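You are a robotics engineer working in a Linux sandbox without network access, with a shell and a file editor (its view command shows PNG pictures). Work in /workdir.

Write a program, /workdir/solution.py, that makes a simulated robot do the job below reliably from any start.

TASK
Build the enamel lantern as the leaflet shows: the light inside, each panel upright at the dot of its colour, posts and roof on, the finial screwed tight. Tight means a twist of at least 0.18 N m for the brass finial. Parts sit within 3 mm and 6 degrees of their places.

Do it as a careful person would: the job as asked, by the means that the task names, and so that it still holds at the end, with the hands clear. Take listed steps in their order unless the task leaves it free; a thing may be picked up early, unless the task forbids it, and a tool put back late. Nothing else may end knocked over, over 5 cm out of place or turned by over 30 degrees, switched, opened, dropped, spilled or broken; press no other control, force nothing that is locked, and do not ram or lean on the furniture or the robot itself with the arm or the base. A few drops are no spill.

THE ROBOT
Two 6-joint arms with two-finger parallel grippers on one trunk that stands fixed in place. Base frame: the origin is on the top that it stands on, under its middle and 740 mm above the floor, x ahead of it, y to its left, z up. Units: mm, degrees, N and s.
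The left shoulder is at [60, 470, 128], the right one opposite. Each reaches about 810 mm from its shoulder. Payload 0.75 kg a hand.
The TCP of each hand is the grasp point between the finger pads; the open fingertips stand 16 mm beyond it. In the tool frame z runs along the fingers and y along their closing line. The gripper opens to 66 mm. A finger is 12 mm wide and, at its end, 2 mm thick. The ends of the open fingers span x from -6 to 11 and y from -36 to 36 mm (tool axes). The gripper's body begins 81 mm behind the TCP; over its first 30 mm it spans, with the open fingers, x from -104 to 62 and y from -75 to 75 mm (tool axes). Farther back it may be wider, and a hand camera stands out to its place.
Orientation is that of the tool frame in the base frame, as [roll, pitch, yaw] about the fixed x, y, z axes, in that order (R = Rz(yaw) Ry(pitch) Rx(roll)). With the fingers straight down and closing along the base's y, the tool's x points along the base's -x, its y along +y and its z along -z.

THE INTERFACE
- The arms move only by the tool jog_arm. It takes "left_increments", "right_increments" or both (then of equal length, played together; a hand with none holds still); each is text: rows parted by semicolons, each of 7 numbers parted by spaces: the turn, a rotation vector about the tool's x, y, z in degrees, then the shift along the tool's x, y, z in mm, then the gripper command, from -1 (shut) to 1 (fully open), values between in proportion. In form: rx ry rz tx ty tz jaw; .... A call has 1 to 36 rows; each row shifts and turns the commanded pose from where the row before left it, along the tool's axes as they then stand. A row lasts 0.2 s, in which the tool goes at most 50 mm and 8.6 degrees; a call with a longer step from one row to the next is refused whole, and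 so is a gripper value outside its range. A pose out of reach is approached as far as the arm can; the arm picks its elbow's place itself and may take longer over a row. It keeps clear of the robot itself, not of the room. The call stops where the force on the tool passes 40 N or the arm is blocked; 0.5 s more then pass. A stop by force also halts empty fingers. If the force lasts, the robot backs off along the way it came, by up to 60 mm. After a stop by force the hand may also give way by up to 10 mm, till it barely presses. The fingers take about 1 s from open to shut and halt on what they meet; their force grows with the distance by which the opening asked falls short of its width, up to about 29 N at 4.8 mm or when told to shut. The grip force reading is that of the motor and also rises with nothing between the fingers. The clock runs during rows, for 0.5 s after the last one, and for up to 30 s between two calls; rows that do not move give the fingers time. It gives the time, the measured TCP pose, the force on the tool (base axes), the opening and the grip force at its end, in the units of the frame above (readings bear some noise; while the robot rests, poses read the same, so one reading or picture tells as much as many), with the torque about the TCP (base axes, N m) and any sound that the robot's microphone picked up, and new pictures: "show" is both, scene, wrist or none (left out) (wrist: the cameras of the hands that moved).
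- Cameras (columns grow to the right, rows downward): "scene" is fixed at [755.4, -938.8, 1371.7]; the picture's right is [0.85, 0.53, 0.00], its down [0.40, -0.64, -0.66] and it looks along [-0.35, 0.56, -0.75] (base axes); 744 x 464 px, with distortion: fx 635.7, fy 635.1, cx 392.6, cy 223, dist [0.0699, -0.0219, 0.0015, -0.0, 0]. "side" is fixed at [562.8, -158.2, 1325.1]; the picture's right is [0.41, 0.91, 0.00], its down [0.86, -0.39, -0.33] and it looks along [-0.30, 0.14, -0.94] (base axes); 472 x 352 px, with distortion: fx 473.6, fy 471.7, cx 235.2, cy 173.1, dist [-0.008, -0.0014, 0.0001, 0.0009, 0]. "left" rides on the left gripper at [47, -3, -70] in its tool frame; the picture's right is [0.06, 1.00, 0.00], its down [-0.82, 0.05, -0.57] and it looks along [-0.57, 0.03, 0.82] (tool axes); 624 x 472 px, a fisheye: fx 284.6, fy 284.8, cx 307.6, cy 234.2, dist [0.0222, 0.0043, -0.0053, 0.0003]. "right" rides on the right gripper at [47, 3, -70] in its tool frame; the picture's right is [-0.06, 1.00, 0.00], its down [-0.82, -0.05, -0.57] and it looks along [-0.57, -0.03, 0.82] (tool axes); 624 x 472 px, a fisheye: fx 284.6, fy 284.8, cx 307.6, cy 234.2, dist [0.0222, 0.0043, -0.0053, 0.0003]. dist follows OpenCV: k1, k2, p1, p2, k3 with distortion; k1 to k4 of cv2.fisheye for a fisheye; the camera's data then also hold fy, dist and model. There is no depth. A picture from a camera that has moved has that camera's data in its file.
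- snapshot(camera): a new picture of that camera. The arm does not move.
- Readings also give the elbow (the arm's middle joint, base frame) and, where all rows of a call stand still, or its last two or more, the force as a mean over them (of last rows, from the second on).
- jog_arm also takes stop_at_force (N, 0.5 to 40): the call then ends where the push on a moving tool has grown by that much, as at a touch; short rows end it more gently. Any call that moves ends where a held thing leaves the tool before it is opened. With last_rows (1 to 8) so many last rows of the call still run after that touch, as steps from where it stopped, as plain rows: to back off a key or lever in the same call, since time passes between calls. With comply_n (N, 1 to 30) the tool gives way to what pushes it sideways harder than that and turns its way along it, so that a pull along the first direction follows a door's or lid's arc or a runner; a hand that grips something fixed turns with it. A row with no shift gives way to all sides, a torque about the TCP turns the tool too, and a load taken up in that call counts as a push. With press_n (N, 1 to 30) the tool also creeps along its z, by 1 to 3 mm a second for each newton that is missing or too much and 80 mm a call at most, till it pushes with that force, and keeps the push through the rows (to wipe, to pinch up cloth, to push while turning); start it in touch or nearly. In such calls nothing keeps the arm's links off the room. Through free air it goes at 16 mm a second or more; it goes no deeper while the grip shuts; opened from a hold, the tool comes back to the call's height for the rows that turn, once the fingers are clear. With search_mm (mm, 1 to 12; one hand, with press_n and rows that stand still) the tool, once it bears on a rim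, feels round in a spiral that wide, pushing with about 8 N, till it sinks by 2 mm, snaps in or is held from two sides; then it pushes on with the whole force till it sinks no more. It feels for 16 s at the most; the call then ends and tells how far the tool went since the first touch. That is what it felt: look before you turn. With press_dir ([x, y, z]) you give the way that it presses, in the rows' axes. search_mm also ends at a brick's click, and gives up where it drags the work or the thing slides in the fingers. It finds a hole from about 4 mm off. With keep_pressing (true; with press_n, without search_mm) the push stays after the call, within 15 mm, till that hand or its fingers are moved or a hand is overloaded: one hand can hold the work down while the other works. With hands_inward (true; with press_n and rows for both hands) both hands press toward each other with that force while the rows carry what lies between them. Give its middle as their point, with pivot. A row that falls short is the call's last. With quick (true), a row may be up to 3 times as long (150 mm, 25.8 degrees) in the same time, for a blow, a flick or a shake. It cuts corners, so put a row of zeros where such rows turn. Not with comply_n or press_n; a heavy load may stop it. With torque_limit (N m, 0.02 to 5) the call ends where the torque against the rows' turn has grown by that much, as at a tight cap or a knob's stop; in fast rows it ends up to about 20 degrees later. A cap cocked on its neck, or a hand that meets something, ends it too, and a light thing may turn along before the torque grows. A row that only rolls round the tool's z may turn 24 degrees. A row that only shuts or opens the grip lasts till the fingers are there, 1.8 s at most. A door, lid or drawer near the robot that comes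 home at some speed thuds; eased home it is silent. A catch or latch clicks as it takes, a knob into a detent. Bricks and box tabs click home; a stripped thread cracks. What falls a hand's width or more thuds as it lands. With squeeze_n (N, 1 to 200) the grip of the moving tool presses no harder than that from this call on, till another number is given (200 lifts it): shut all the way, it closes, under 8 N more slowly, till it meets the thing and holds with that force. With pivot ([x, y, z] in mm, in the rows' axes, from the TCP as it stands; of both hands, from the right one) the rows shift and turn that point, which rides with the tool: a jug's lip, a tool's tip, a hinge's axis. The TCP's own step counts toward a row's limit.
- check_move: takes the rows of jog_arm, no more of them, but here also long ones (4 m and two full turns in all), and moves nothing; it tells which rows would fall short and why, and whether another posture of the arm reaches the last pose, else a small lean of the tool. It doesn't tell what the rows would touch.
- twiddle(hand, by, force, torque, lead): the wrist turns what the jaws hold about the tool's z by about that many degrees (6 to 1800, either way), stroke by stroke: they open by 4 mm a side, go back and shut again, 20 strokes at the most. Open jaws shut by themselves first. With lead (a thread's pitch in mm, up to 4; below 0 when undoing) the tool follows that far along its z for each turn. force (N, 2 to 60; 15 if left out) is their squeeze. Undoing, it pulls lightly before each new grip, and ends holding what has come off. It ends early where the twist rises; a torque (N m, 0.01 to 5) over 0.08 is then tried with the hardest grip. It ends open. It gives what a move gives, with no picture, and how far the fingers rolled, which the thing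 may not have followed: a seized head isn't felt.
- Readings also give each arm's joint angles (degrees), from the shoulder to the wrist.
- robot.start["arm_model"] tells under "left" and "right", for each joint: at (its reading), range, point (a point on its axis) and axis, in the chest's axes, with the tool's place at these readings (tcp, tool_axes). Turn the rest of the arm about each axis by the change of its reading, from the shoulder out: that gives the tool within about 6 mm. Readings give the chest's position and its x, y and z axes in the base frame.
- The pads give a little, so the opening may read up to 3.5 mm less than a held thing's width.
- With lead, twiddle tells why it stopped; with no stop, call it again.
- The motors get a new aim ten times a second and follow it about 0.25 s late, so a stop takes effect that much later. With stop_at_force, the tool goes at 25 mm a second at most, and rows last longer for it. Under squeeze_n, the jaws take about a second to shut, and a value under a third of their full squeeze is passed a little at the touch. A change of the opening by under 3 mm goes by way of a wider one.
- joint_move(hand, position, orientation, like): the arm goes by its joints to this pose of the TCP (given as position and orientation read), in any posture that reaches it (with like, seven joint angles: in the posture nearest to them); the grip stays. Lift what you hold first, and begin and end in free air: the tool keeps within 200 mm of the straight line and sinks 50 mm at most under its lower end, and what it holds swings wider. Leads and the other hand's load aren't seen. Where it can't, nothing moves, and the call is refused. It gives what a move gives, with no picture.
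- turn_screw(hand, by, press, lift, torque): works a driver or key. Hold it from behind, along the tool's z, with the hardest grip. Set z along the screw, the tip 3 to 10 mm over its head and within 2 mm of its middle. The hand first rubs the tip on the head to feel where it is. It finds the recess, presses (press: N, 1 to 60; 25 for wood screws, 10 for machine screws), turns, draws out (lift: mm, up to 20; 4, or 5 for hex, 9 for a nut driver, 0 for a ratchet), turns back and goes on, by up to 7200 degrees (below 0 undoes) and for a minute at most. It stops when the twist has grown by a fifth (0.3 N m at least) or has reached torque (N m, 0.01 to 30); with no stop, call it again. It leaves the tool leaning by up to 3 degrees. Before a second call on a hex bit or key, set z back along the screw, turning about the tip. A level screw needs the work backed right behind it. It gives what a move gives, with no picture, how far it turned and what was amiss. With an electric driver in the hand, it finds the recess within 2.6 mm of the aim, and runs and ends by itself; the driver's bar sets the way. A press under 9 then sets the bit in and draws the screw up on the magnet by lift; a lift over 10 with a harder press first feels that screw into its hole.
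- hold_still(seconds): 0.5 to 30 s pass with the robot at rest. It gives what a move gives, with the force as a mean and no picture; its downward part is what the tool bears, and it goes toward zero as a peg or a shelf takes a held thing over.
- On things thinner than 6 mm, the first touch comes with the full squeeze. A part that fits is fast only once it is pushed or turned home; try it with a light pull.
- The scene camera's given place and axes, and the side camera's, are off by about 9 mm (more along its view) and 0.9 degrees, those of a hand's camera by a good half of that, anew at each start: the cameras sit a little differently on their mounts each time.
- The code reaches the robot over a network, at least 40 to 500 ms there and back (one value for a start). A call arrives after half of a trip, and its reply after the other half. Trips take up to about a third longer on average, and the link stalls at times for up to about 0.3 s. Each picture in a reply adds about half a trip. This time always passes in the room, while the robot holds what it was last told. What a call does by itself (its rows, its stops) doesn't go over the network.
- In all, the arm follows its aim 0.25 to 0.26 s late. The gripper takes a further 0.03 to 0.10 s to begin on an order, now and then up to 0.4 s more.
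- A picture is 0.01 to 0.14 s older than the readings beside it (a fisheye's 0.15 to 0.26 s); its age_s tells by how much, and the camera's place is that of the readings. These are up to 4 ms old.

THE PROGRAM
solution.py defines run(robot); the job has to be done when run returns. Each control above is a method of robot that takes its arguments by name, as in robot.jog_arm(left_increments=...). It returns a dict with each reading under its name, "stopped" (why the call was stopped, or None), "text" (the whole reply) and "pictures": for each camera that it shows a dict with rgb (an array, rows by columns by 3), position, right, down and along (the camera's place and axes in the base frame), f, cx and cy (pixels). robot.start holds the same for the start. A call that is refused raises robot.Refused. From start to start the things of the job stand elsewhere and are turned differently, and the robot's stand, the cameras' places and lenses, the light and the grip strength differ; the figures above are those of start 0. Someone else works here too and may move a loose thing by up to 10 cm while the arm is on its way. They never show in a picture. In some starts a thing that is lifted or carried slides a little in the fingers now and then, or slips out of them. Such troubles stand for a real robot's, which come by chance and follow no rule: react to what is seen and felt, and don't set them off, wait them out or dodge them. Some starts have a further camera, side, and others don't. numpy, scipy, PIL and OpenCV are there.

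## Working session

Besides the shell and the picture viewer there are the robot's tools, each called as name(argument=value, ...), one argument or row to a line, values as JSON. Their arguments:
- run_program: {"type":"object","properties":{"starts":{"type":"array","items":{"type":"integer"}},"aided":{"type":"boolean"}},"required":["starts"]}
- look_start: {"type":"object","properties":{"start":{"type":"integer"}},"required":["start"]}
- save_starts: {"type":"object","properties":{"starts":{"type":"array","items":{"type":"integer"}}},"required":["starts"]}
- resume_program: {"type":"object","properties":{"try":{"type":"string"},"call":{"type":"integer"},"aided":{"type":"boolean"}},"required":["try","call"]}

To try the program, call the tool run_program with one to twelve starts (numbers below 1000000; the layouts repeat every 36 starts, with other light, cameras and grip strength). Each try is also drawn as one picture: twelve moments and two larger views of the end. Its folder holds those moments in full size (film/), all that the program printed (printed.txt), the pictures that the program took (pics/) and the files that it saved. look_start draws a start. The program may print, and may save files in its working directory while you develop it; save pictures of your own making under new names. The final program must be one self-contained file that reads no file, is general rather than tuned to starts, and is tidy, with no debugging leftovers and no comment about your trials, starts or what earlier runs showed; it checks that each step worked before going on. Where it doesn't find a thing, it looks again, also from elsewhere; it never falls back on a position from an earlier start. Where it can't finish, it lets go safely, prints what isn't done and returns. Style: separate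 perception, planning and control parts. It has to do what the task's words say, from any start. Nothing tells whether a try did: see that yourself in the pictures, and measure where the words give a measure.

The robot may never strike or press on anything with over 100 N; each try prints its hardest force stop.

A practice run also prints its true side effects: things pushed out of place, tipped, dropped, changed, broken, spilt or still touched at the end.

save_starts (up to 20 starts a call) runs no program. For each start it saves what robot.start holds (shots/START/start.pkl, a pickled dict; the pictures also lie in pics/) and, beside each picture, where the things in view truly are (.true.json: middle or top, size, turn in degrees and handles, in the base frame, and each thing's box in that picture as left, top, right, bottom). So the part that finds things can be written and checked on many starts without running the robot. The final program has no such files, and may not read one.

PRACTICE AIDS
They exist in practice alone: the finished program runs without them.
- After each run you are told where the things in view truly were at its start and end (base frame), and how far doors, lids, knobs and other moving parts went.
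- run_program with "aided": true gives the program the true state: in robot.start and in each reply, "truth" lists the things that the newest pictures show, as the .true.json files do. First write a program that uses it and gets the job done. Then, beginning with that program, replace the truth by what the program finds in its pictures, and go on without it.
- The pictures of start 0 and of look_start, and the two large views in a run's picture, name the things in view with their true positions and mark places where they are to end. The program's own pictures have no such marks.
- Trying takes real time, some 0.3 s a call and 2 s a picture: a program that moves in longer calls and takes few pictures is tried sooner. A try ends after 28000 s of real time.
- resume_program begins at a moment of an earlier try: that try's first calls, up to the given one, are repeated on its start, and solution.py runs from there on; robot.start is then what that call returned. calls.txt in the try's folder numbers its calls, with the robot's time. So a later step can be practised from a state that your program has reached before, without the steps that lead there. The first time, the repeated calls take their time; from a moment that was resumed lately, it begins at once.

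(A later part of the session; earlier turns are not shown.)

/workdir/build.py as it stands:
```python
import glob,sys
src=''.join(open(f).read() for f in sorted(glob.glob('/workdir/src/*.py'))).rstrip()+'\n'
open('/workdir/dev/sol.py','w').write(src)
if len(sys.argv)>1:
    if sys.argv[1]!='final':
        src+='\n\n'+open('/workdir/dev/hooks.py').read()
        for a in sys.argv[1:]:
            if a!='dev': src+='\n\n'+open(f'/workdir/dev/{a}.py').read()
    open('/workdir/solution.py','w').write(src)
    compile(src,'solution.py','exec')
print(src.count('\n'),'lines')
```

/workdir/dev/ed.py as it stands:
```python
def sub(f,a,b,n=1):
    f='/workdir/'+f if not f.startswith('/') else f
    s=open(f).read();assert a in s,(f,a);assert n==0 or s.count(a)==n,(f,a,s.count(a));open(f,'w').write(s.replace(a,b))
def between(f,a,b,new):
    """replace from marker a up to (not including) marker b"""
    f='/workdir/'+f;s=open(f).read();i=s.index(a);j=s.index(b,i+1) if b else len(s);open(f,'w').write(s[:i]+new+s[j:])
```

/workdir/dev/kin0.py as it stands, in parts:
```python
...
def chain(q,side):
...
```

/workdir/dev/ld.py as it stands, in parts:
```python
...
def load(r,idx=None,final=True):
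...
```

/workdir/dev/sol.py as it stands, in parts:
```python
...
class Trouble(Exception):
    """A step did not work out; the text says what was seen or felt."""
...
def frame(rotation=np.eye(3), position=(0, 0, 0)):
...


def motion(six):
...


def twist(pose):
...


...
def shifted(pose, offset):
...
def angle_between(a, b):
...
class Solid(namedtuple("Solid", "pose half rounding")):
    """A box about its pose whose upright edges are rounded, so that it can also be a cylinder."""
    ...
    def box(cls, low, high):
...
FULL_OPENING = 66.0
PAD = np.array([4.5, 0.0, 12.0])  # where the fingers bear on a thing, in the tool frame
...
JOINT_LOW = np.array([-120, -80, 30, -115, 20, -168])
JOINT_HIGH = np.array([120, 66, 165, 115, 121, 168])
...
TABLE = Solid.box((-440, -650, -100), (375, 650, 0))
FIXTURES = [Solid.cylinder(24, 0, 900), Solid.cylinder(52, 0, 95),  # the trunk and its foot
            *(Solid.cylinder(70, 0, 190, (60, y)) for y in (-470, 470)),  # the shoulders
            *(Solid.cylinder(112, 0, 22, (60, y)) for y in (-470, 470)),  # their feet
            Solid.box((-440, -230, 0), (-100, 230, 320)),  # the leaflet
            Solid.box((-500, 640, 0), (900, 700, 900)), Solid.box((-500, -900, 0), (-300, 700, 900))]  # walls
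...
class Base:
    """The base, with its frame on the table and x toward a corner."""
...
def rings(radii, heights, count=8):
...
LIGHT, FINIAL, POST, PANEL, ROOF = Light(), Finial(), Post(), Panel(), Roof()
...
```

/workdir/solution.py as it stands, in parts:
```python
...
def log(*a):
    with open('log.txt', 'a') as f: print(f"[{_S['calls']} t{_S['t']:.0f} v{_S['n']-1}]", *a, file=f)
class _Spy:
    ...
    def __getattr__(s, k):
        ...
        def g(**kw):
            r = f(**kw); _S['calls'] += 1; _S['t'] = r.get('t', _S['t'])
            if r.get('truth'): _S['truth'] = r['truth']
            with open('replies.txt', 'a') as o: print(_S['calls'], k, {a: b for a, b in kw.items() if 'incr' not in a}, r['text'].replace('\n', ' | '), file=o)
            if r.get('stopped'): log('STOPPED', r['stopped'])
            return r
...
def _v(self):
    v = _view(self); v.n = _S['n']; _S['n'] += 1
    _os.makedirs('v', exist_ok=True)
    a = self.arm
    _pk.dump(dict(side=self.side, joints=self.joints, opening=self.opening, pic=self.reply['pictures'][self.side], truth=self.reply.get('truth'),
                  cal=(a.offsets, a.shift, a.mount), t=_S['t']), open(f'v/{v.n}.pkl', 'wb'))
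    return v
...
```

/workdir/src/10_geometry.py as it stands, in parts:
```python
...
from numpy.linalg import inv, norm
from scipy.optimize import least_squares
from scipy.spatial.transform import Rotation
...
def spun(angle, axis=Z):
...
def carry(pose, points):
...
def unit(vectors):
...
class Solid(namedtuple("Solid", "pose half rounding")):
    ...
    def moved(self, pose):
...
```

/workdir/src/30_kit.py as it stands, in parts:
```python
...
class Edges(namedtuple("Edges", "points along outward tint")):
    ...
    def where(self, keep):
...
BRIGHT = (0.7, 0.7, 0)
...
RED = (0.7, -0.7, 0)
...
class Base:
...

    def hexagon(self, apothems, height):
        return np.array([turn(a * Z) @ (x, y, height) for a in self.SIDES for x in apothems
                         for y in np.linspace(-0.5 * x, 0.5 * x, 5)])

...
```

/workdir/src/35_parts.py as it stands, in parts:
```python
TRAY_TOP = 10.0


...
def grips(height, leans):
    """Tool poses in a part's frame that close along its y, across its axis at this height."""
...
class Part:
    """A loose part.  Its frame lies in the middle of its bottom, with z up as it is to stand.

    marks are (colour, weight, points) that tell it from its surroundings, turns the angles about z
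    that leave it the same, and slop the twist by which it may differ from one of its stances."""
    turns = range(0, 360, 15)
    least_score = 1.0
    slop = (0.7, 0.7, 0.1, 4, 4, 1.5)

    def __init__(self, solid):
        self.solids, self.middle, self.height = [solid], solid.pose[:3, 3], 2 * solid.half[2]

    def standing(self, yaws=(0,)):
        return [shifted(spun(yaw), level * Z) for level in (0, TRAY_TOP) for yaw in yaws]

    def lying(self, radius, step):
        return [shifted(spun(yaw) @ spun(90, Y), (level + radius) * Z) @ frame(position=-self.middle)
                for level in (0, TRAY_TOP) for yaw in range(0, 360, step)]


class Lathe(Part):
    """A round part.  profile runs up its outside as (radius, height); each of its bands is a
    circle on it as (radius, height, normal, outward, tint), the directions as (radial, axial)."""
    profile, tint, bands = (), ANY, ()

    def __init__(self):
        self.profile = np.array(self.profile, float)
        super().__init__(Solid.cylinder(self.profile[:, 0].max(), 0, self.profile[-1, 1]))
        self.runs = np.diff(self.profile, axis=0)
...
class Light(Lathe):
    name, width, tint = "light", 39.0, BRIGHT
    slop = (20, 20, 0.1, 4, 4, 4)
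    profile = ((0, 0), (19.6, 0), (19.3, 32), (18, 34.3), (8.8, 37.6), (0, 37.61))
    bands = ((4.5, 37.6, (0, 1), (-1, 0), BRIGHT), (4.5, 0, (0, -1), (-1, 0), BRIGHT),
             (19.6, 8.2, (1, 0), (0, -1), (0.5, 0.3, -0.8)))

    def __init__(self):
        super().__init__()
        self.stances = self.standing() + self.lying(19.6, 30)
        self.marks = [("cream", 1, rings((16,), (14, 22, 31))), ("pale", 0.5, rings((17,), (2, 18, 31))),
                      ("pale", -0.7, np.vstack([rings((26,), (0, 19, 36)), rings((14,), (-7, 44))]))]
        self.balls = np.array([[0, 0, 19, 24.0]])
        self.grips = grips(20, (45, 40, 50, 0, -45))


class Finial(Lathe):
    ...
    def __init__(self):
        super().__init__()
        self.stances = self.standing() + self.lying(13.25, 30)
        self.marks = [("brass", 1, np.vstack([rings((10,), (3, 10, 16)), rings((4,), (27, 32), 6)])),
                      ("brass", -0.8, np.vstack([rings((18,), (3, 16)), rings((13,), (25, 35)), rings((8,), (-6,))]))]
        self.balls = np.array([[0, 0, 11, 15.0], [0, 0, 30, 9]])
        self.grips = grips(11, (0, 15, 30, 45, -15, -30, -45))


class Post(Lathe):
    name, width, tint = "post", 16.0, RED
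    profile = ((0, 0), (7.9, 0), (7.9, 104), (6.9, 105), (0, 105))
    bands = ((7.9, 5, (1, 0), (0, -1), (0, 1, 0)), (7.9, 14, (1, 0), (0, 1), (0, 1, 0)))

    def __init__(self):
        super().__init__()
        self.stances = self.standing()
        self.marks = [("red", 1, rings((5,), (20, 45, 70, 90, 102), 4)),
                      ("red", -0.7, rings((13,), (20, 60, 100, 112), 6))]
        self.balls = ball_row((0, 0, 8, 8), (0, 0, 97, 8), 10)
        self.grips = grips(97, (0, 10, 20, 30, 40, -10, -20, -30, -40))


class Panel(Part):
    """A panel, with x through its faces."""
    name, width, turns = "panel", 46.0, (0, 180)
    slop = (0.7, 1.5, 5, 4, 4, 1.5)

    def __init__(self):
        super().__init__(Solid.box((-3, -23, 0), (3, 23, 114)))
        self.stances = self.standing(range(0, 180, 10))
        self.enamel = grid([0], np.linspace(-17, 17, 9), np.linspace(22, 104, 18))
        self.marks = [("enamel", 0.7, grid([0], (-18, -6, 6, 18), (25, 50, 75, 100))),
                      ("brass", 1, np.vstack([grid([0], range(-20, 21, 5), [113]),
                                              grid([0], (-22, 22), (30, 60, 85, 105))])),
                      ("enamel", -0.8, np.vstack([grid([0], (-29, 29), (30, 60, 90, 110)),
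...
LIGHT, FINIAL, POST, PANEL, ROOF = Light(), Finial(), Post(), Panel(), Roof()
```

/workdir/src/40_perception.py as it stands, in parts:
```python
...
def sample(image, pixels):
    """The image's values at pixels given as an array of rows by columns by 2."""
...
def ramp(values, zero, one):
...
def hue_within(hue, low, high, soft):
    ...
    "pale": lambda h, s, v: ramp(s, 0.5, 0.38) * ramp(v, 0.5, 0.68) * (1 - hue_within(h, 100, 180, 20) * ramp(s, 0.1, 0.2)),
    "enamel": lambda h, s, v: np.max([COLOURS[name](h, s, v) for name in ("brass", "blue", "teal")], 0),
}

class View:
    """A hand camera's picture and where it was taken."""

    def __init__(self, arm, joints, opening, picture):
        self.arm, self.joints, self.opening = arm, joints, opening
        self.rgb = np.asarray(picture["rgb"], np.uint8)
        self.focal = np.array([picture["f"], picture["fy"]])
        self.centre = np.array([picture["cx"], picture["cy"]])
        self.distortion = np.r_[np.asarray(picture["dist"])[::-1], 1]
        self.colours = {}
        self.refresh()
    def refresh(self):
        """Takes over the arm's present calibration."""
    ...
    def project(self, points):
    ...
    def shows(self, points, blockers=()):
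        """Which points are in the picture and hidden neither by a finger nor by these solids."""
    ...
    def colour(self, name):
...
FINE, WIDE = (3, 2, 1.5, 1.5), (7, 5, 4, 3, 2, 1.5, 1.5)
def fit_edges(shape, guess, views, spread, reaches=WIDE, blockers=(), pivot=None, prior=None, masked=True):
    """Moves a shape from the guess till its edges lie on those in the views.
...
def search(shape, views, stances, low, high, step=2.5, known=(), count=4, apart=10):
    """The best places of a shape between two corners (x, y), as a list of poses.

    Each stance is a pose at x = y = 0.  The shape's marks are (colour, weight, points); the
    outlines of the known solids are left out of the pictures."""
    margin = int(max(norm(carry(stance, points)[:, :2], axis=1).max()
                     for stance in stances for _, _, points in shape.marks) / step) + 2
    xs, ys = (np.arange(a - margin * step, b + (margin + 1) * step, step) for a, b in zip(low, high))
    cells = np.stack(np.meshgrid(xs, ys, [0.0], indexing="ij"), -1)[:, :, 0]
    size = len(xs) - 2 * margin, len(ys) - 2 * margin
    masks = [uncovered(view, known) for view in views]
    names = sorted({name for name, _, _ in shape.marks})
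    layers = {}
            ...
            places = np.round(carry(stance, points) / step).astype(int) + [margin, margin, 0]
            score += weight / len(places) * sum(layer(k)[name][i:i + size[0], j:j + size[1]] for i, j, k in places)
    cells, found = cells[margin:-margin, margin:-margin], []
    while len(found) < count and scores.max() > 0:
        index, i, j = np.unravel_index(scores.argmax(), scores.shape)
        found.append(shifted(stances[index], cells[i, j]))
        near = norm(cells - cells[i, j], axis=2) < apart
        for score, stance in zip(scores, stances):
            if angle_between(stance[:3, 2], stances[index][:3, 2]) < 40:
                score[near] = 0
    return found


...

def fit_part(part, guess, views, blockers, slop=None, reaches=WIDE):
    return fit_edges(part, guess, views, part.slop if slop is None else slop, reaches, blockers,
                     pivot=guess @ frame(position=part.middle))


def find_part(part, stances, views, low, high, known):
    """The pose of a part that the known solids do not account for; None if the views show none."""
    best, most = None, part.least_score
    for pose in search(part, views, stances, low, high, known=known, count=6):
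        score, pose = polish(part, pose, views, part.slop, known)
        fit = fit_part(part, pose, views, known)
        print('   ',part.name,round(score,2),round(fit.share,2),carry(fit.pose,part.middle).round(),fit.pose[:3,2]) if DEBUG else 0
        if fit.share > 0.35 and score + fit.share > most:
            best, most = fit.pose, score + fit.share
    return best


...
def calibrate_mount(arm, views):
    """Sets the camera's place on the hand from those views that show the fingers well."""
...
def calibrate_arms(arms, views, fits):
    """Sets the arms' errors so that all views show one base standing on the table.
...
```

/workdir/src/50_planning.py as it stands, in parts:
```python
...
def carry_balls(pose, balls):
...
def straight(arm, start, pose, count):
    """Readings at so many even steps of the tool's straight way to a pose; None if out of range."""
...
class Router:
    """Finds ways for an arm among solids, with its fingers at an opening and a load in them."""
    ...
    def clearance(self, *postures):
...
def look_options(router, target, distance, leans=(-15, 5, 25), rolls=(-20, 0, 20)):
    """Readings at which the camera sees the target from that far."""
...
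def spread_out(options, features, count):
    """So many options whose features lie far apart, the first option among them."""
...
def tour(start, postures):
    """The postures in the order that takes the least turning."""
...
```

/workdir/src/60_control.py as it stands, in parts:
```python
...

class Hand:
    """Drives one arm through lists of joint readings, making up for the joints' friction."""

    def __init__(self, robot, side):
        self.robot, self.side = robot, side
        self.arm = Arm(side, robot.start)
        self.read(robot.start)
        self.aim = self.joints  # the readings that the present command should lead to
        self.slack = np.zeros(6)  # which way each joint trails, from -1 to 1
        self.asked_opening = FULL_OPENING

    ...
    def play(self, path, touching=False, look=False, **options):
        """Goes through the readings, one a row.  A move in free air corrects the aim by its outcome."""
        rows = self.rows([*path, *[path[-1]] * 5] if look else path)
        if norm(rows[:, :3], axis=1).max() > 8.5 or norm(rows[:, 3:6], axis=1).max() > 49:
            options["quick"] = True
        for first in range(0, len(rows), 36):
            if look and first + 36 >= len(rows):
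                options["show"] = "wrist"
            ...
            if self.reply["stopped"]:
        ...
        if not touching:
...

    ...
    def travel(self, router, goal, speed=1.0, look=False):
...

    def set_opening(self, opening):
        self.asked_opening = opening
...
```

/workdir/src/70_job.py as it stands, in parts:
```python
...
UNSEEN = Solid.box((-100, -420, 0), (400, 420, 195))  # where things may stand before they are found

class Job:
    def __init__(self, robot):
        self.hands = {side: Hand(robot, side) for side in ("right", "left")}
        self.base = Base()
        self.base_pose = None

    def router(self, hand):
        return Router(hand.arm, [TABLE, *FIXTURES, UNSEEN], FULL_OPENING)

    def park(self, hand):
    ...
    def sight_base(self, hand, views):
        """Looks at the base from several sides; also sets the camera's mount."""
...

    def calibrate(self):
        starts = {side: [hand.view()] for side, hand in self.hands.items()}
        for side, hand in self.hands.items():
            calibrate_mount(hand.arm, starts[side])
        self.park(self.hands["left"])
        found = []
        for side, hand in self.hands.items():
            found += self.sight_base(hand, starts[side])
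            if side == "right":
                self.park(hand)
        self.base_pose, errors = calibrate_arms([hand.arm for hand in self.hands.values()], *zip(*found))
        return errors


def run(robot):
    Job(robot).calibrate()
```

```bash
cd /workdir; cat > /tmp/e.py <<'E'
import sys;sys.path.insert(0,'/workdir/dev')
from ed import *
f='src/40_perception.py'
sub(f,'DEBUG=0\n','''def colour_shares(points, facing, views, blockers):
    """How much these points on a flat face, with this normal, look like each of the enamel's colours."""
    total, weight = np.zeros(len(ENAMELS)), 1e-6
    for view in views:
        shown = view.shows(points, blockers) * ramp(abs(unit(view.eye - points) @ facing), 0.15, 0.6)
        total += [shown @ sample(view.colour(name), view.project(points)[None])[0] for name in ENAMELS]
        weight += shown.sum()
    return total / weight


def deal_colours(shares):
    """Names the colour of each row of shares so that no colour comes more than twice."""
    rows, columns = linear_sum_assignment(np.repeat(shares, 2, axis=1), maximize=True)
    return [ENAMELS[column // 2] for column in columns]


DEBUG=0
''')
sub(f,'''    "enamel": lambda''','''    "yellow": lambda h, s, v: hue_within(h, 38, 62, 8) * ramp(s, 0.2, 0.4) * ramp(v, 0.12, 0.25),
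    "enamel": lambda''')
sub(f,'''

class View:''','''ENAMELS = ("yellow", "blue", "teal")


class View:''')
sub('src/10_geometry.py','import least_squares','import least_squares, linear_sum_assignment')
E
python3 /tmp/e.py; python3 build.py; cd dev; cat > t26.py <<'E'
from ld import *
ims=[]
for r,o in(('010_start28',0),('010_start5',0),('010_start24',2),('009_start7',0)):
  V,b=load(r);known=[s.moved(b) for s in Base().solids]
  TR={(t['name'],tuple(t['centre'])):t for v in V.values() for t in v.truth or []}
  R=[V[i+o] for i in range(18,22)];C=[V[i] for i in range(2,14)]
  print(r)
  sh=np.array([colour_shares(carry(b@spun(a),rings((0,2.5),(18,),4)+Base.DOT*X),Z,C,[Base.rod.moved(b)]) for a in Base.SIDES]);print(sh.T,deal_colours(sh))
  ps=[]
  for k in range(6):
    p=find_part(PANEL,PANEL.stances,R,(-20,-420),(360,-60),known+[PANEL.solids[0].moved(q) for q in ps]);ps.append(p)
  sh=np.array([colour_shares(carry(p,PANEL.enamel),p[:3,0],R,[PANEL.solids[0].moved(q) for q in ps if q is not p]) for p in ps]);print(sh.T,deal_colours(sh))
  print([min(TR.values(),key=lambda t:norm(carry(p,PANEL.middle)-t['centre']))['name'][:4] for p in ps])
  known+=[PANEL.solids[0].moved(q) for q in ps]
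  for part,ids in((FINIAL,(22,23,24)),(LIGHT,(25,26,27,28))):
    if max(ids)+o not in V: continue
    t=[t for t in TR.values() if part.name in t['name']][0];c=np.array(t['centre'][:2])
    for pair in itertools.combinations(ids,2):
      vs=[V[i+o] for i in pair]
      sol.DEBUG=r=='010_start28' and pair==(22,23)
      p=find_part(part,part.stances,vs,c-25,c+25,known)
      if p is None: print(part.name,pair,None);continue
      f=fit_part(part,p,vs,known,reaches=FINE)
      print(part.name,pair,round(f.share,2),t['centre']-carry(p,part.middle),p[:3,2],t['tilt'])
E
python3 t26.py
```

```text
1201 lines
010_start28
[[0.93 0.03 0.01 0.8  0.   0.  ]
 [0.   0.56 0.   0.   0.55 0.  ]
 [0.   0.   0.45 0.   0.   0.43]] ['yellow', 'blue', 'teal', 'yellow', 'blue', 'teal']
[[0.72 0.66 0.06 0.05 0.02 0.04]
 [0.   0.   0.55 0.54 0.1  0.06]
 [0.   0.   0.   0.   0.37 0.3 ]] ['yellow', 'yellow', 'blue', 'blue', 'teal', 'teal']
['yell', 'yell', 'blue', 'blue', 'teal', 'teal']
    finial 0.73 0.72 [ 332. -192.   24.] [-0.14  0.04  0.99]
    finial 0.66 0.74 [ 332. -191.   23.] [-0.15  0.09  0.98]
    finial 0.58 0.42 [ 336. -194.   16.] [ 0.66 -0.51 -0.55]
    finial 0.65 0.52 [ 334. -191.   10.] [ 0.22  0.18 -0.96]
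    finial 0.71 0.69 [ 332. -192.   24.] [-0.14  0.03  0.99]
    finial 0.63 0.48 [ 333. -191.   10.] [ 0.18  0.17 -0.97]
finial (22, 23) 0.71 [ 4.91 -0.09 -4.07] [-0.14  0.04  0.99] 0
finial (22, 24) 0.87 [ 3.68  0.85 -2.57] [ 0.02 -0.04  1.  ] 0
finial (23, 24) 0.82 [ 3.79  0.49 -1.69] [-0.05 -0.02  1.  ] 0
light (25, 26) 0.75 [ 4.17 -0.29 -2.09] [-0.23 -0.97 -0.01] 90
light (25, 27) 0.86 [ 4.17  0.61 -3.  ] [-0.24 -0.97 -0.04] 90
light (25, 28) 0.44 [ 4.68 -2.66 -7.9 ] [-0.03 -0.83 -0.55] 90
light (26, 27) 0.82 [ 4.61  0.92 -0.92] [-0.21 -0.98  0.04] 90
light (26, 28) 0.76 [ 4.79  0.22 -0.76] [-0.22 -0.98  0.  ] 90
light (27, 28) 0.89 [ 4.97  0.68 -1.26] [-0.22 -0.98  0.02] 90
010_start5
[[1.   0.02 0.02 0.91 0.01 0.  ]
 [0.   0.69 0.   0.   0.6  0.  ]
 [0.   0.   0.41 0.   0.   0.39]] ['yellow', 'blue', 'teal', 'yellow', 'blue', 'teal']
[[0.66 0.69 0.12 0.09 0.05 0.04]
 [0.   0.   0.5  0.46 0.06 0.08]
 [0.   0.   0.   0.   0.32 0.38]] ['yellow', 'yellow', 'blue', 'blue', 'teal', 'teal']
['yell', 'yell', 'blue', 'blue', 'teal', 'teal']
finial (22, 23) 0.94 [ 3.95 -4.45 -1.43] [ 0.89  0.45 -0.03] 90
finial (22, 24) 0.91 [ 3.17 -4.11 -2.38] [ 0.89  0.46 -0.04] 90
finial (23, 24) 0.72 [ 5.97 -4.05  1.74] [ 0.78  0.45 -0.44] 90
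light (25, 26) 1.0 [ 2.19 -4.16 -1.81] [-0.01 -0.45  0.89] 26
light (25, 27) 1.0 [ 2.47 -4.05 -1.91] [-0.01 -0.46  0.89] 26
light (25, 28) 1.0 [ 2.37 -3.48 -2.79] [-0.   -0.45  0.89] 26
light (26, 27) 0.39 [ 0.57 -2.95  4.22] [ 1.   -0.02  0.06] 26
light (26, 28) 1.0 [ 3.03 -2.97  2.45] [-0.09 -0.68  0.73] 26
light (27, 28) 0.41 [ 1.88 -2.3   7.42] [ 0.99 -0.12  0.03] 26
010_start24
[[1.   0.03 0.   0.82 0.   0.02]
 [0.   0.61 0.   0.   0.78 0.  ]
 [0.   0.   0.59 0.   0.   0.62]] ['yellow', 'blue', 'teal', 'yellow', 'blue', 'teal']
[[0.73 0.69 0.09 0.1  0.04 0.05]
 [0.   0.   0.53 0.44 0.08 0.08]
 [0.   0.   0.   0.   0.31 0.3 ]] ['yellow', 'yellow', 'blue', 'blue', 'teal', 'teal']
['yell', 'yell', 'blue', 'blue', 'teal', 'teal']
009_start7
[[0.94 0.01 0.01 0.81 0.   0.01]
 [0.   0.56 0.   0.   0.6  0.  ]
 [0.   0.   0.42 0.   0.   0.57]] ['yellow', 'blue', 'teal', 'yellow', 'blue', 'teal']
[[0.68 0.68 0.08 0.21 0.01 0.06]
 [0.   0.   0.49 0.54 0.1  0.06]
 [0.   0.   0.   0.   0.49 0.25]] ['yellow', 'yellow', 'blue', 'blue', 'teal', 'teal']
['yell', 'yell', 'blue', 'blue', 'teal', 'teal']
finial (22, 23) 0.79 [ 1.26 -3.55 -0.08] [0.06 1.   0.02] 90
finial (22, 24) 0.79 [ 1.22 -3.31 -0.1 ] [ 0.06  1.   -0.02] 90
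finial (23, 24) 0.83 [ 0.82 -4.14  1.54] [ 0.07  1.   -0.02] 90
light (25, 26) 0.92 [ 0.48 -2.7  -0.41] [0.46 0.01 0.89] 26
light (25, 27) 0.43 [ 7.18 -6.83 -0.56] [-0.32  0.47  0.82] 26
light (25, 28) 0.85 [ 0.23 -2.59 -0.3 ] [0.44 0.02 0.9 ] 26
light (26, 27) 0.36 [-0.24 -2.37 -2.71] [0.5  0.49 0.71] 26
light (26, 28) 0.46 [-1.81  1.09  9.11] [-0.31 -0.93  0.2 ] 26
light (27, 28) 0.6 [-0.28 -4.31 -1.42] [0.51 0.51 0.69] 26
```

```bash
cd /workdir; cat > /tmp/e.py <<'E'
import sys;sys.path.insert(0,'/workdir/dev')
from ed import *
f='src/40_perception.py'
sub(f,'stances[index][:3, 2]) < 40','stances[index][:3, 2]) < 20')
sub(f,'def find_part(part, stances, views, low, high, known):','def find_part(part, stances, views, low, high, known, tries=6):')
sub(f,'known=known, count=6):','known=known, count=tries):')
sub(f,'        fit = fit_part(part, pose, views, known)\n','        fit = fit_part(part, pose, views, known, reaches=(9, *WIDE))\n')
f='src/35_parts.py'
between(f,'    def lying(','class Lathe','''    def tipped(self, tilt, rise, step):
        """Stances with the axis tilted and the middle that high above the table or a tray."""
        return [shifted(spun(yaw) @ spun(tilt, Y), (level + rise) * Z) @ frame(position=-self.middle)
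                for level in (0, TRAY_TOP) for yaw in range(0, 360, step)]


''')
sub(f,'self.standing() + self.lying(19.6, 30)','self.standing() + self.tipped(26, 20, 60) + self.tipped(90, 19.6, 30)')
sub(f,'self.standing() + self.lying(13.25, 30)','self.standing() + self.tipped(90, 13.25, 30)')
sub(f,'slop = (20, 20, 0.1, 4, 4, 4)','slop = (12, 12, 0.1, 4, 4, 4)',2)
sub('dev/t26.py',"c-25,c+25,known)","c-25,c+25,known,16)")
sub('dev/t26.py',"sol.DEBUG=r==","sol.DEBUG=0 and r==")
sub('dev/t26.py',";print(sh.T,deal_colours(sh))","",2)
sub('dev/t26.py',"itertools.combinations(ids,2)","[*itertools.combinations(ids,2),ids[:3]]")
E
python3 /tmp/e.py; python3 build.py; cd dev; time python3 t26.py | grep -v "^\['"
```

```text
1202 lines
010_start28
finial (22, 23) 0.73 [ 4.9  -0.03 -4.08] [-0.14  0.03  0.99] 0
finial (22, 24) 0.82 [ 3.88 -1.35 14.33] [-0.02  0.17 -0.98] 0
finial (23, 24) 0.8 [ 3.8   0.48 -1.75] [-0.05 -0.02  1.  ] 0
finial (22, 23, 24) 0.74 [ 4.87  0.43 -3.81] [-0.15  0.    0.99] 0
light (25, 26) 0.75 [ 4.17 -0.29 -2.08] [-0.23 -0.97 -0.01] 90
light (25, 27) 0.86 [ 4.17  0.6  -3.  ] [-0.24 -0.97 -0.04] 90
light (25, 28) 0.8 [ 5.    1.09 -3.83] [-0.23 -0.97 -0.02] 90
light (26, 27) 0.82 [ 4.61  0.92 -0.91] [-0.22 -0.98  0.04] 90
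light (26, 28) 0.76 [ 4.78  0.23 -0.77] [-0.22 -0.98  0.  ] 90
light (27, 28) 0.89 [ 4.96  0.68 -1.27] [-0.22 -0.98  0.02] 90
light (25, 26, 27) 0.72 [ 4.25  0.41 -2.72] [-0.23 -0.97 -0.05] 90
010_start5
finial (22, 23) 0.94 [ 3.95 -4.45 -1.43] [ 0.89  0.45 -0.03] 90
finial (22, 24) 0.91 [ 3.18 -4.11 -2.37] [ 0.89  0.46 -0.04] 90
finial (23, 24) 0.93 [ 3.53 -4.55 -2.18] [ 0.89  0.45 -0.01] 90
finial (22, 23, 24) 0.91 [ 3.55 -4.44 -2.03] [ 0.9   0.44 -0.02] 90
light (25, 26) 1.0 [ 2.19 -4.16 -1.8 ] [-0.01 -0.45  0.89] 26
light (25, 27) 1.0 [ 2.47 -4.05 -1.92] [-0.01 -0.46  0.89] 26
light (25, 28) 1.0 [ 2.38 -3.47 -2.79] [-0.   -0.45  0.89] 26
light (26, 27) 1.0 [ 2.18 -4.51 -2.71] [-0.   -0.46  0.89] 26
light (26, 28) 1.0 [ 1.89 -4.51 -3.41] [-0.   -0.45  0.89] 26
light (27, 28) 1.0 [ 2.43 -4.55 -2.71] [ 0.   -0.46  0.89] 26
light (25, 26, 27) 1.0 [ 2.31 -4.16 -1.96] [-0.01 -0.46  0.89] 26
010_start24
009_start7
finial (22, 23) 0.79 [ 1.26 -3.56 -0.11] [0.06 1.   0.02] 90
finial (22, 24) 0.79 [ 1.21 -3.32 -0.1 ] [ 0.06  1.   -0.02] 90
finial (23, 24) 0.81 [ 0.79 -4.16  1.6 ] [ 0.08  1.   -0.03] 90
finial (22, 23, 24) 0.78 [ 1.21 -3.37 -0.06] [ 0.07  1.   -0.01] 90
light (25, 26) 0.92 [ 0.47 -2.7  -0.4 ] [0.46 0.01 0.89] 26
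light (25, 27) 0.39 [ 6.58 -6.81 -0.92] [-0.11  0.37  0.92] 26
light (25, 28) 0.85 [ 0.12 -2.55 -0.34] [0.44 0.02 0.9 ] 26
light (26, 27) 0.95 [ 0.63 -2.57 -0.25] [0.46 0.01 0.89] 26
light (26, 28) 0.99 [ 0.72 -2.84 -0.86] [ 0.46 -0.    0.89] 26
light (27, 28) 0.64 [-0.2  -5.62 -0.59] [0.5  0.37 0.79] 26
light (25, 26, 27) 0.91 [ 0.6  -2.62 -0.25] [0.45 0.01 0.89] 26
real	0m53.870s
user	0m53.806s
sys	0m0.247s
```

```bash
cd /workdir; cat > /tmp/e.py <<'E'
import sys;sys.path.insert(0,'/workdir/dev')
from ed import *
f='src/40_perception.py'
sub(f,'''        print('   ',part.name,round(score,2),round(fit.share,2),carry(fit.pose,part.middle).round(),fit.pose[:3,2]) if DEBUG else 0
        if fit.share > 0.35 and score + fit.share > most:
''','''        strayed = angle_between(fit.pose[:3, 2], pose[:3, 2]) > 35
        if fit.share > 0.35 and not strayed and score + fit.share > most:
''')
sub(f,'DEBUG=0\n','''def fit_held(part, held, view):
    """A held part's pose in the tool frame, which may have slid from the one known."""
    pads = view.tool @ frame(position=PAD)
    guess = view.tool @ held
    fit = fit_edges(part, guess, [view], SLIDE / 2, pivot=pads)
    if fit.share < 0.75:
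        others = [fit_edges(part, pads @ motion([0, tilt, 0, 0, 0, sink]) @ inv(pads) @ guess, [view], SLIDE,
                            pivot=pads, prior=guess)
                  for tilt in (-12, -8, -4, 0, 4, 8, 12) for sink in (-3, 0, 3, 6)]
        fit = max([fit, *others], key=lambda other: other.count * other.share)
    return fit._replace(pose=inv(view.tool) @ fit.pose)


''')
sub(f,'def fit_part(','''SLIDE = np.array([3, 10, 3, 4, 1.5, 4])  # how far a part may give between the pads, as a twist


def fit_part(''')
f='src/30_kit.py'
sub(f,'''    def hexagon(self''','''    def slot(self, index):
        return spun(self.SIDES[index]) @ frame(position=(self.SLOT, 0, self.PLATE))

    def pin(self, index):
        return spun(self.CORNERS[index]) @ frame(position=(self.PIN, 0, self.RAIL_TOP))

    def dot(self, index):
        return carry(spun(self.SIDES[index]), rings((0, 2.5), (self.PLATE,), 4) + self.DOT * X)

    def hexagon(self''')
f='src/35_parts.py'
sub(f,'TRAY_TOP = 10.0\n','BASE = Base()\nTRAY_TOP = 10.0\n')
sub(f,'''    least_score = 1.0
''','''    least_score = 1.0
    aside = 0.0
''')
sub(f,'''"light", 39.0, BRIGHT
''','''"light", 39.0, BRIGHT
    entry = Base.ROD_TOP - Base.PLATE
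''')
sub(f,'''"post", 16.0, RED
''','''"post", 16.0, RED
    entry, aside = Base.PIN_TOP - Base.RAIL_TOP, 14.0
''')
sub(f,'''"panel", 46.0, (0, 180)
''','''"panel", 46.0, (0, 180)
    entry = Base.RAIL_TOP - Base.PLATE
''')
sub(f,'grips(20, (45, 40, 50, 0, -45))','grips(20, (45, 40, 50, 0, -45, 90, -90))')
sub(f,'grips(11, (0, 15, 30, 45, -15, -30, -45))','grips(12, (0, 45, -45, 30, -30, 90, -90))')
f='src/50_planning.py'
open('/workdir/'+f,'a').write('''RUN_UP = 30.0  # how far above a part or its seat the hand takes aim


@dataclass(eq=False)
class Thing:
    """A part on the table; seat is its pose in the base's frame once it is fitted."""
    part: Part
    pose: np.ndarray
    colour: str = ""
    seat: np.ndarray = None

    def __str__(self):
        return f"{self.colour} {self.part.name}".strip()

    @property
    def solids(self):
        return [solid.moved(self.pose) for solid in self.part.solids]


class World:
    """What is known of the table."""

    def __init__(self):
        self.base_pose, self.dots, self.things, self.clutter = None, None, [], []

    def set_base(self, pose):
        self.base_pose = pose
        for thing in self.fitted():
            thing.pose = pose @ thing.seat

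    def fitted(self, part=None):
        return [thing for thing in self.things if thing.seat is not None and part in (None, thing.part)]

    def loose(self, part):
        return [thing for thing in self.things if thing.seat is None and thing.part is part]

    def thing_solids(self, without=None):
        return [solid for thing in self.things if thing is not without for solid in thing.solids]

    def solids(self, without=None):
        return [solid.moved(self.base_pose) for solid in BASE.solids] + self.thing_solids(without)

    def obstacles(self, without=None):
        return [TABLE, *FIXTURES, *self.clutter, *self.solids(without)]


def way_in(part, goal):
    """A part's poses on its way to a goal: where it takes aim, just over the entry, and home."""
    return [goal @ frame(position=at) for at in
            ((part.aside, 0, part.entry + RUN_UP), (0, 0, part.entry + 3), (0, 0, 0))]


def way_up(pose):
    return [shifted(pose, height * Z) for height in (RUN_UP, 0)]


def effort(router, poses):
    """How awkward it is to lead the tool through these poses; infinite where it cannot be done."""
    corners = [router.arm.joints(pose, spare=3) for pose in poses]
    if any(joints is None for joints in corners):
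        return np.inf
    steps = [joints for a, b, p, q in zip(corners, corners[1:], poses, poses[1:])
             for joints in np.linspace(a, b, 2 + int(norm(p[:3, 3] - q[:3, 3]) / 25))]
    gap = router.clearance(*steps)
    spare = np.minimum(corners - JOINT_LOW, JOINT_HIGH - corners).min(0)
    return 8 / (gap + 1) + ramp(spare, 18, 0).sum() + abs(corners[-1][5]) / 400 if gap > 0.3 else np.inf


def best_hold(router, part, way, grip):
    """The least effort with which a grip leads the part along a way, and that grip as turned for it."""
    holds = [spun(angle) @ grip for angle in part.turns]
    efforts = [effort(router, [pose @ hold for pose in way]) for hold in holds]
    return min(efforts), holds[int(np.argmin(efforts))]


def plan_transfer(arm, world, thing, way):
    """The least effort with which an arm takes the thing along a way, and the hold to pick it up by."""
    part, obstacles = thing.part, world.obstacles(thing)
    picker, placer = Router(arm, obstacles, part.width + 14), Router(arm, obstacles, part.width + 4)
    best = np.inf, None
    for rank, grip in enumerate(part.grips):
        if 0.25 * rank < best[0]:
            place = best_hold(placer, part, way, grip)[0] + 0.25 * rank
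            if place < best[0]:
                pick, hold = best_hold(picker, part, way_up(thing.pose), grip)
                if pick + place < best[0]:
                    best = pick + place, hold
    return best


''')
f='src/60_control.py'
between(f,'    def set_opening',None,'''    def reach(self, pose):
        joints = self.arm.joints(pose, spare=-4)
        if joints is None:
            raise Trouble(f"the {self.side} arm does not reach that far")
        return joints

    def line(self, start, poses, pitch):
        """Rows from these readings straight through the poses, about pitch apart."""
        path = [start]
        for pose in poses:
            step = twist(inv(self.arm.pose(path[-1])) @ pose)
            leg = straight(self.arm, path[-1], pose, int(max(norm(step[3:]), 3 * norm(step[:3])) / pitch) + 1)
            if leg is None:
                raise Trouble(f"the {self.side} arm does not reach that far")
            path += leg[1:]
        return path[1:]

    def slide(self, poses, pitch, **options):
        return self.play(self.line(self.aim, poses, pitch), **options)

    def run_in(self, poses, back=(), **options):
        """Goes by way of `back` to the first pose, swings out a little and comes slowly through the
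        rest.  Each joint so arrives from one side, and friction acts the same on every try."""
        first = self.reach(poses[0])
        ahead = self.line(first, poses[1:], 2.5)
        way = np.where(ahead[len(ahead) // 2] - first < -0.1, -1, 1)
        swing = [first - part * SWING * way for part in (0.5, 1, 1, 0.67, 0.33, 0)]
        return self.play(self.line(self.aim, [*back, poses[0]], 7) + swing + ahead, **options)

    def set_opening(self, opening):
        self.asked_opening = min(opening, FULL_OPENING)
        self.play([self.aim], touching=True)


''')
sub(f,'''

class Hand:''','''SWING = np.array([0.6, 0.5, 0.5, 0.6, 0.6, 0.8])


class Hand:''')
sub(f,'''        if norm(rows[:, :3]''','''        if norm(rows[:, :3]''')
f='src/70_job.py'
sub(f,'''        self.base = Base()
        self.base_pose = None

    def router(self, hand):
        return Router(hand.arm, [TABLE, *FIXTURES, UNSEEN], FULL_OPENING)
''','''        self.world = World()

    def router(self, hand):
        return Router(hand.arm, [TABLE, *FIXTURES, UNSEEN], FULL_OPENING)
''')
between(f,'    def calibrate(self):',None,'''    def calibrate(self):
        starts = {side: [hand.view()] for side, hand in self.hands.items()}
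        for side, hand in self.hands.items():
            calibrate_mount(hand.arm, starts[side])
        self.park(self.hands["left"])
        found = []
        for side, hand in self.hands.items():
            found += self.sight_base(hand, starts[side])
            self.overviews[side] = self.look_over(hand)
            self.park(hand)
        pose, errors = calibrate_arms([hand.arm for hand in self.hands.values()], *zip(*found))
        log('cal',errors,twist(pose))
        self.world.set_base(pose)
        self.read_dots([view for view, _ in found])
        for view in itertools.chain(*self.overviews.values()):
            view.refresh()

    def read_dots(self, views):
        pose, blockers = self.world.base_pose, [BASE.rod.moved(self.world.base_pose), *self.world.thing_solids()]
        self.world.dots = deal_colours([colour_shares(carry(pose, BASE.dot(k)), Z, views, blockers) for k in range(6)])

    def look_over(self, hand):
        """Views of the arm's half of the table."""
        router, postures = self.router(hand), []
        for x in (110, 240):
            options = look_options(router, np.array([x, -245.0 * hand.arm.sign, 50]), 330, leans=(-20, 0, 20))
            options.sort(key=lambda joints: abs(joints - hand.joints).max())
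            postures += spread_out(options, [(hand.arm.pose(q) @ hand.arm.mount)[:3, 3] for q in options], 3)
        return [hand.travel(router, joints, look=True) for joints in tour(hand.joints, postures)]

    def take_stock(self):
        world = self.world
        for part, side, count in KIT:
            low, high = HALVES[side]
            while len([thing for thing in world.things if thing.part is part]) < count:
                pose = find_part(part, part.stances, self.overviews[side], low, high, world.solids())
                if pose is None:
                    raise Trouble(f"a {part.name} is nowhere to be seen")
                world.things.append(Thing(part, pose))
        panels = world.loose(PANEL)
        shares = [colour_shares(carry(panel.pose, PANEL.enamel), panel.pose[:3, 0], self.overviews["right"],
                                world.solids(panel)) for panel in panels]
        for panel, colour in zip(panels, deal_colours(shares)):
            panel.colour = colour
            world.clutter.append(HOLDER.moved(panel.pose))
        for t in world.things: log(t,carry(t.pose,t.part.middle),t.pose[:3,2])

    def inspect(self, hand, thing):
        """Looks at a thing that may lie any way round from near by, and from three sides."""
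        middle = carry(thing.pose, thing.part.middle)
        router = Router(hand.arm, self.world.obstacles(), hand.asked_opening)
        options = look_options(router, middle, 180, leans=(-25, 0, 20), rolls=(-25, 0, 25))
        options.sort(key=lambda joints: abs(joints - hand.joints).max())
        postures = spread_out(options, [(hand.arm.pose(q) @ hand.arm.mount)[:3, 3] for q in options], 3)
        views = [hand.travel(router, joints, look=True) for joints in tour(hand.joints, postures)]
        pose = find_part(thing.part, thing.part.stances, views, middle[:2] - 30, middle[:2] + 30,
                         self.world.solids(thing), tries=16)
        if pose is None:
            raise Trouble(f"the {thing} is not where it was")
        thing.pose = pose
        log('inspect',thing,carry(pose,thing.part.middle),pose[:3,2])

    def pick(self, hand, thing, hold):
        """Takes the thing by this hold and lifts it; returns its pose in the tool frame."""
        part, world = thing.part, self.world
        hand.asked_opening = min(part.width + 14, FULL_OPENING)
        router = Router(hand.arm, world.obstacles(thing), hand.asked_opening)
        above = shifted(thing.pose @ hold, RUN_UP * Z)
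        view = hand.travel(Router(hand.arm, world.obstacles(), hand.asked_opening), hand.reach(above), look=True)
        fit = fit_part(part, thing.pose, [view], world.solids(thing), reaches=(12, 9, *WIDE))
        note('pick',view,part,fit.pose);log('pick',thing,round(fit.share,2),fit.count,twist(inv(thing.pose)@fit.pose))
        if fit.share < 0.5:
            raise Trouble(f"the {thing} is not where it was")
        thing.pose = fit.pose
        hand.run_in(way_up(thing.pose @ hold))
        log(' at grasp',twist(inv(thing.pose@hold)@hand.pose))
        hand.set_opening(0)
        held = inv(hand.pose) @ thing.pose
        held[1, 3] -= carry(held, carry(hold, PAD))[1]
        log(' opening',hand.opening,hand.reply[hand.side+'_grasp_force'])
        if abs(hand.opening - part.width + 1) > 4:
            raise Trouble(f"the fingers missed the {thing}")
        hand.slide([shifted(hand.pose, RUN_UP * Z)], 5)
        return held

    def measure(self, view, thing, held):
        """Finds the held thing and the base in one view; returns the thing's pose in the tool frame."""
        fit = fit_held(thing.part, held, view)
        log('  held',round(fit.share,2),fit.count,twist(inv(frame(position=PAD))@fit.pose@inv(held)@frame(position=PAD)))
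        if fit.share < 0.4:
            raise Trouble(f"the {thing} does not lie in the hand as it should")
        thing.pose = view.tool @ fit.pose
        base = fit_edges(BASE, self.world.base_pose, [view], [0.4, 0.4, 1, 3, 3, 2], (9, *WIDE),
                         blockers=self.world.thing_solids())
        log('  base',round(base.share,2),base.count,twist(inv(self.world.base_pose)@base.pose))
        note('measure',view,thing.part,thing.pose,BASE,base.pose)
        if base.share < 0.5:
            raise Trouble("the base is not where it was")
        self.world.set_base(base.pose)
        return fit.pose

    def insert(self, hand, thing, held, seat):
        """Carries the held thing to its seat in the base and leads it in."""
        part, world = thing.part, self.world
        placer = Router(hand.arm, world.obstacles(thing), part.width + 4)
        cost, hold = best_hold(placer, part, way_in(part, world.base_pose @ seat), inv(held))
        if np.isinf(cost):
            raise Trouble(f"the {thing} cannot be led in as it is held")
        spin = hold @ held
        log(' insert',thing,cost,hand.reach(world.base_pose@seat@hold))

        def tool(x, z):
            return world.base_pose @ seat @ frame(position=(x, 0, z)) @ spin @ inv(held)

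        def miss():
            return twist(inv(world.base_pose @ seat) @ hand.pose @ held @ inv(spin))

        router = Router(hand.arm, world.obstacles(thing), part.width, carry_balls(held, part.balls))
        view = hand.travel(router, hand.reach(tool(part.aside, part.entry + RUN_UP)), look=True)
        held = self.measure(view, thing, held)
        for attempt in range(5):
            for rehearsal in range(2):
                view = hand.run_in([tool(part.aside, part.entry + RUN_UP), tool(0, part.entry + 3)], look=True)
                log('  rehearsed',miss())
                held = self.measure(view, thing, held)
                log('  seen',miss())
            view = hand.run_in([tool(part.aside, part.entry + RUN_UP), tool(0, part.entry + 3), tool(0, part.entry - 8)], touching=True, look=True)
            log('  tried',miss(),hand.reply[hand.side+'_force'])
            held = self.measure(view, thing, held)
            log('  seen',miss())
            if miss()[5] < part.entry - 3:
                break
        else:
            raise Trouble(f"the {thing} does not go in")
        view = hand.slide([tool(0, -3)], 5, touching=True, look=True)
        log('  home',miss(),hand.reply[hand.side+'_force'])
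        held = self.measure(view, thing, held)
        log('  seen',miss())
        hand.set_opening(part.width + 5)
        thing.seat = seat
        view = hand.slide([shifted(hand.pose, RUN_UP * Z)], 5, look=True)
        fit = fit_part(part, thing.pose, [view], [], [3, 3, 3, 2, 2, 2])
        base = fit_edges(BASE, world.base_pose, [view], [0.4, 0.4, 1, 3, 3, 2], blockers=world.thing_solids())
        world.set_base(base.pose)
        note('done',view,part,fit.pose,BASE,base.pose);log('  released',round(fit.share,2),round(base.share,2),twist(inv(world.base_pose@seat)@fit.pose@inv(spin)))

    def install(self, hand, things, seat):
        plans = [plan_transfer(hand.arm, self.world, thing, way_in(thing.part, self.world.base_pose @ seat)) for thing in things]
        best = int(np.argmin([cost for cost, _ in plans]))
        log('plans',[round(c,2) for c,_ in plans])
        if np.isinf(plans[best][0]):
            raise Trouble(f"the {things[0]} cannot be brought to its place")
        self.insert(hand, things[best], self.pick(hand, things[best], plans[best][1]), seat)

    def build(self):
        world, right = self.world, self.hands["right"]
        light, = world.loose(LIGHT)
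        self.inspect(right, light)
        self.install(right, [light], frame(position=BASE.PLATE * Z))
        far = max(range(6), key=lambda k: norm((world.base_pose @ BASE.slot(k))[:2, 3] - right.arm.shoulder[:2]))
        for k in (far + np.array([0, 1, -1, 2, -2, 3])) % 6:
            self.install(right, [panel for panel in world.loose(PANEL) if panel.colour == world.dots[k]], BASE.slot(k))


def run(robot):
    job = Job(robot)
    job.calibrate()
    job.take_stock()
    job.build()
''')
sub(f,'''        self.world = World()
''','''        self.world, self.overviews = World(), {}
''')
sub(f,'''

class Job:''','''HALVES = {"right": ((-60, -440), (370, 40)), "left": ((-60, -40), (370, 440))}
KIT = ((PANEL, "right", 6), (POST, "left", 6), (ROOF, "left", 1), (LIGHT, "right", 1), (FINIAL, "right", 1))
HOLDER = Solid.box((-10, -22, -10), (10, 22, 15))


class Job:''')
E
python3 /tmp/e.py
cat > dev/hooks.py <<'E'
# ---------------- development hooks
import pickle as _pk, time as _tm, traceback as _tb, sys as _sys, os as _os
np.set_printoptions(precision=2, suppress=True, linewidth=220)
_S = dict(n=0, calls=0, t=0, truth=None, t0=_tm.time(), job=None)
def log(*a):
    with open('log.txt', 'a') as f: print(f"[{_S['calls']} t{_S['t']:.0f} v{_S['n']-1}]", *[round(float(x),2) if isinstance(x,float) else x for x in a], file=f)
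def note(kind, view, *sp):
    _pk.dump([(s.name, p) for s, p in zip(sp[::2], sp[1::2])], open(f'v/{view.n}.note', 'wb'))
class _Spy:
    def __init__(s, r): s._r = r; s.start = r.start; s.Refused = r.Refused
    def __getstate__(s): return {}
    def __getattr__(s, k):
        if k.startswith('_'): raise AttributeError(k)
        f = getattr(s._r, k)
        def g(**kw):
            r = f(**kw); _S['calls'] += 1; _S['t'] = r.get('t', _S['t'])
            if r.get('truth'): _S['truth'] = r['truth']
            with open('replies.txt', 'a') as o: print(_S['calls'], k, {a: b for a, b in kw.items() if 'incr' not in a}, r['text'].replace('\n', ' | '), file=o)
            if r.get('stopped'): log('STOPPED', r['stopped'])
            return r
        return g
_view = Hand.view
def _v(self):
    v = _view(self); v.n = _S['n']; _S['n'] += 1
    _os.makedirs('v', exist_ok=True)
    a = self.arm
    _pk.dump(dict(side=self.side, joints=self.joints, opening=self.opening, pic=self.reply['pictures'][self.side], truth=self.reply.get('truth'),
                  cal=(a.offsets, a.shift, a.mount), t=_S['t']), open(f'v/{v.n}.pkl', 'wb'))
    return v
Hand.view = _v
_cal = Job.calibrate
def _c(job):
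    _S['job'] = job; _cal(job)
    _pk.dump({s: (h.arm.offsets, h.arm.shift, h.arm.mount) for s, h in job.hands.items()} | {'base': job.world.base_pose}, open('cal.pkl', 'wb'))
Job.calibrate = _c
_run = run
def run(robot):
    try: _run(_Spy(robot))
    except Exception: log('EXC', _tb.format_exc()[-700:])
    log('END real', round(_tm.time() - _S['t0']))
E
python3 build.py dev
```

```text
1548 lines
```

run_program(
  starts=[0,4],
  aided=true,
)

```text
start 0: the program ran to its end; ended at 85 s after 24 calls; force stops 0; side effects: none; picture: runs/011_start0/film.png
truly, at the start (base frame, mm): lantern base middle [252.0, 6.0, 94.0], turned -56.0 degrees; blue crane panel middle [200.0, -280.0, 67.0], turned 90.0 degrees; teal pine panel middle [125.0, -190.0, 67.0], turned 90.0 degrees; yellow blossom panel middle [50.0, -280.0, 67.0], turned 90.0 degrees; blue crane panel middle [50.0, -190.0, 67.0], turned 90.0 degrees; teal pine panel middle [200.0, -190.0, 67.0], turned 90.0 degrees; yellow blossom panel middle [125.0, -280.0, 67.0], turned 90.0 degrees; red lantern post middle [95.0, 195.0, 63.0], turned 90.0 degrees; red lantern post middle [95.0, 255.0, 63.0], turned 90.0 degrees; red lantern post middle [95.0, 315.0, 63.0], turned 90.0 degrees; red lantern post middle [40.0, 195.0, 63.0], turned 90.0 degrees; red lantern post middle [40.0, 255.0, 63.0], turned 90.0 degrees; red lantern post middle [40.0, 315.0, 63.0], turned 90.0 degrees; cream ring light middle [326.0, -335.0, 23.0], turned 49.0 degrees; green lantern roof middle [238.0, 249.0, 34.0], turned -3.0 degrees; brass finial middle [344.0, -213.0, 20.0], turned -120.0 degrees
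truly, at the end (base frame, mm): lantern base middle [252.0, 6.0, 94.0], turned -56.0 degrees; blue crane panel middle [200.0, -280.0, 67.0], turned 90.0 degrees; teal pine panel middle [125.0, -190.0, 67.0], turned 90.0 degrees; yellow blossom panel middle [50.0, -280.0, 67.0], turned 90.0 degrees; blue crane panel middle [50.0, -190.0, 67.0], turned 90.0 degrees; teal pine panel middle [200.0, -190.0, 67.0], turned 90.0 degrees; yellow blossom panel middle [125.0, -280.0, 67.0], turned 90.0 degrees; red lantern post middle [95.0, 195.0, 63.0], turned 90.0 degrees; red lantern post middle [95.0, 255.0, 63.0], turned 90.0 degrees; red lantern post middle [95.0, 315.0, 63.0], turned 90.0 degrees; red lantern post middle [40.0, 195.0, 63.0], turned 90.0 degrees; red lantern post middle [40.0, 255.0, 63.0], turned 90.0 degrees; red lantern post middle [40.0, 315.0, 63.0], turned 90.0 degrees; cream ring light middle [326.0, -335.0, 23.0], turned 49.0 degrees; green lantern roof middle [238.0, 249.0, 34.0], turned -3.0 degrees; brass finial middle [344.0, -213.0, 20.0], turned -120.0 degrees

start 4: the program ran to its end; ended at 259 s after 54 calls; force stops 0; side effects: none; picture: runs/011_start4/film.png
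truly, at the start (base frame, mm): lantern base middle [278.0, -9.0, 94.0], turned 65.0 degrees; blue crane panel middle [200.0, -280.0, 67.0], turned 90.0 degrees; teal pine panel middle [125.0, -190.0, 67.0], turned 90.0 degrees; yellow blossom panel middle [50.0, -280.0, 67.0], turned 90.0 degrees; blue crane panel middle [50.0, -190.0, 67.0], turned 90.0 degrees; teal pine panel middle [200.0, -190.0, 67.0], turned 90.0 degrees; yellow blossom panel middle [125.0, -280.0, 67.0], turned 90.0 degrees; red lantern post middle [95.0, 195.0, 63.0], turned 90.0 degrees; red lantern post middle [95.0, 255.0, 63.0], turned 90.0 degrees; red lantern post middle [95.0, 315.0, 63.0], turned 90.0 degrees; red lantern post middle [40.0, 195.0, 63.0], turned 90.0 degrees; red lantern post middle [40.0, 255.0, 63.0], turned 90.0 degrees; red lantern post middle [40.0, 315.0, 63.0], turned 90.0 degrees; cream ring light middle [296.0, -363.0, 19.0], turned -105.0 degrees; green lantern roof middle [261.0, 280.0, 34.0], turned -5.0 degrees; brass finial middle [296.0, -162.0, 30.0], turned -134.0 degrees
truly, at the end (base frame, mm): lantern base middle [278.0, -9.0, 94.0], turned 65.0 degrees; blue crane panel middle [200.0, -280.0, 67.0], turned 90.0 degrees; teal pine panel middle [125.0, -190.0, 67.0], turned 90.0 degrees; yellow blossom panel middle [50.0, -280.0, 67.0], turned 90.0 degrees; blue crane panel middle [50.0, -190.0, 67.0], turned 90.0 degrees; teal pine panel middle [200.0, -190.0, 67.0], turned 90.0 degrees; yellow blossom panel middle [325.0, 25.0, 75.0], turned -55.0 degrees; red lantern post middle [95.0, 195.0, 63.0], turned 90.0 degrees; red lantern post middle [95.0, 255.0, 63.0], turned 90.0 degrees; red lantern post middle [95.0, 315.0, 63.0], turned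 90.0 degrees; red lantern post middle [40.0, 195.0, 63.0], turned 90.0 degrees; red lantern post middle [40.0, 255.0, 63.0], turned 90.0 degrees; red lantern post middle [40.0, 315.0, 63.0], turned 90.0 degrees; cream ring light middle [279.0, -9.0, 37.0], turned 48.0 degrees; green lantern roof middle [261.0, 280.0, 34.0], turned -5.0 degrees; brass finial middle [296.0, -162.0, 30.0], turned -134.0 degrees
```

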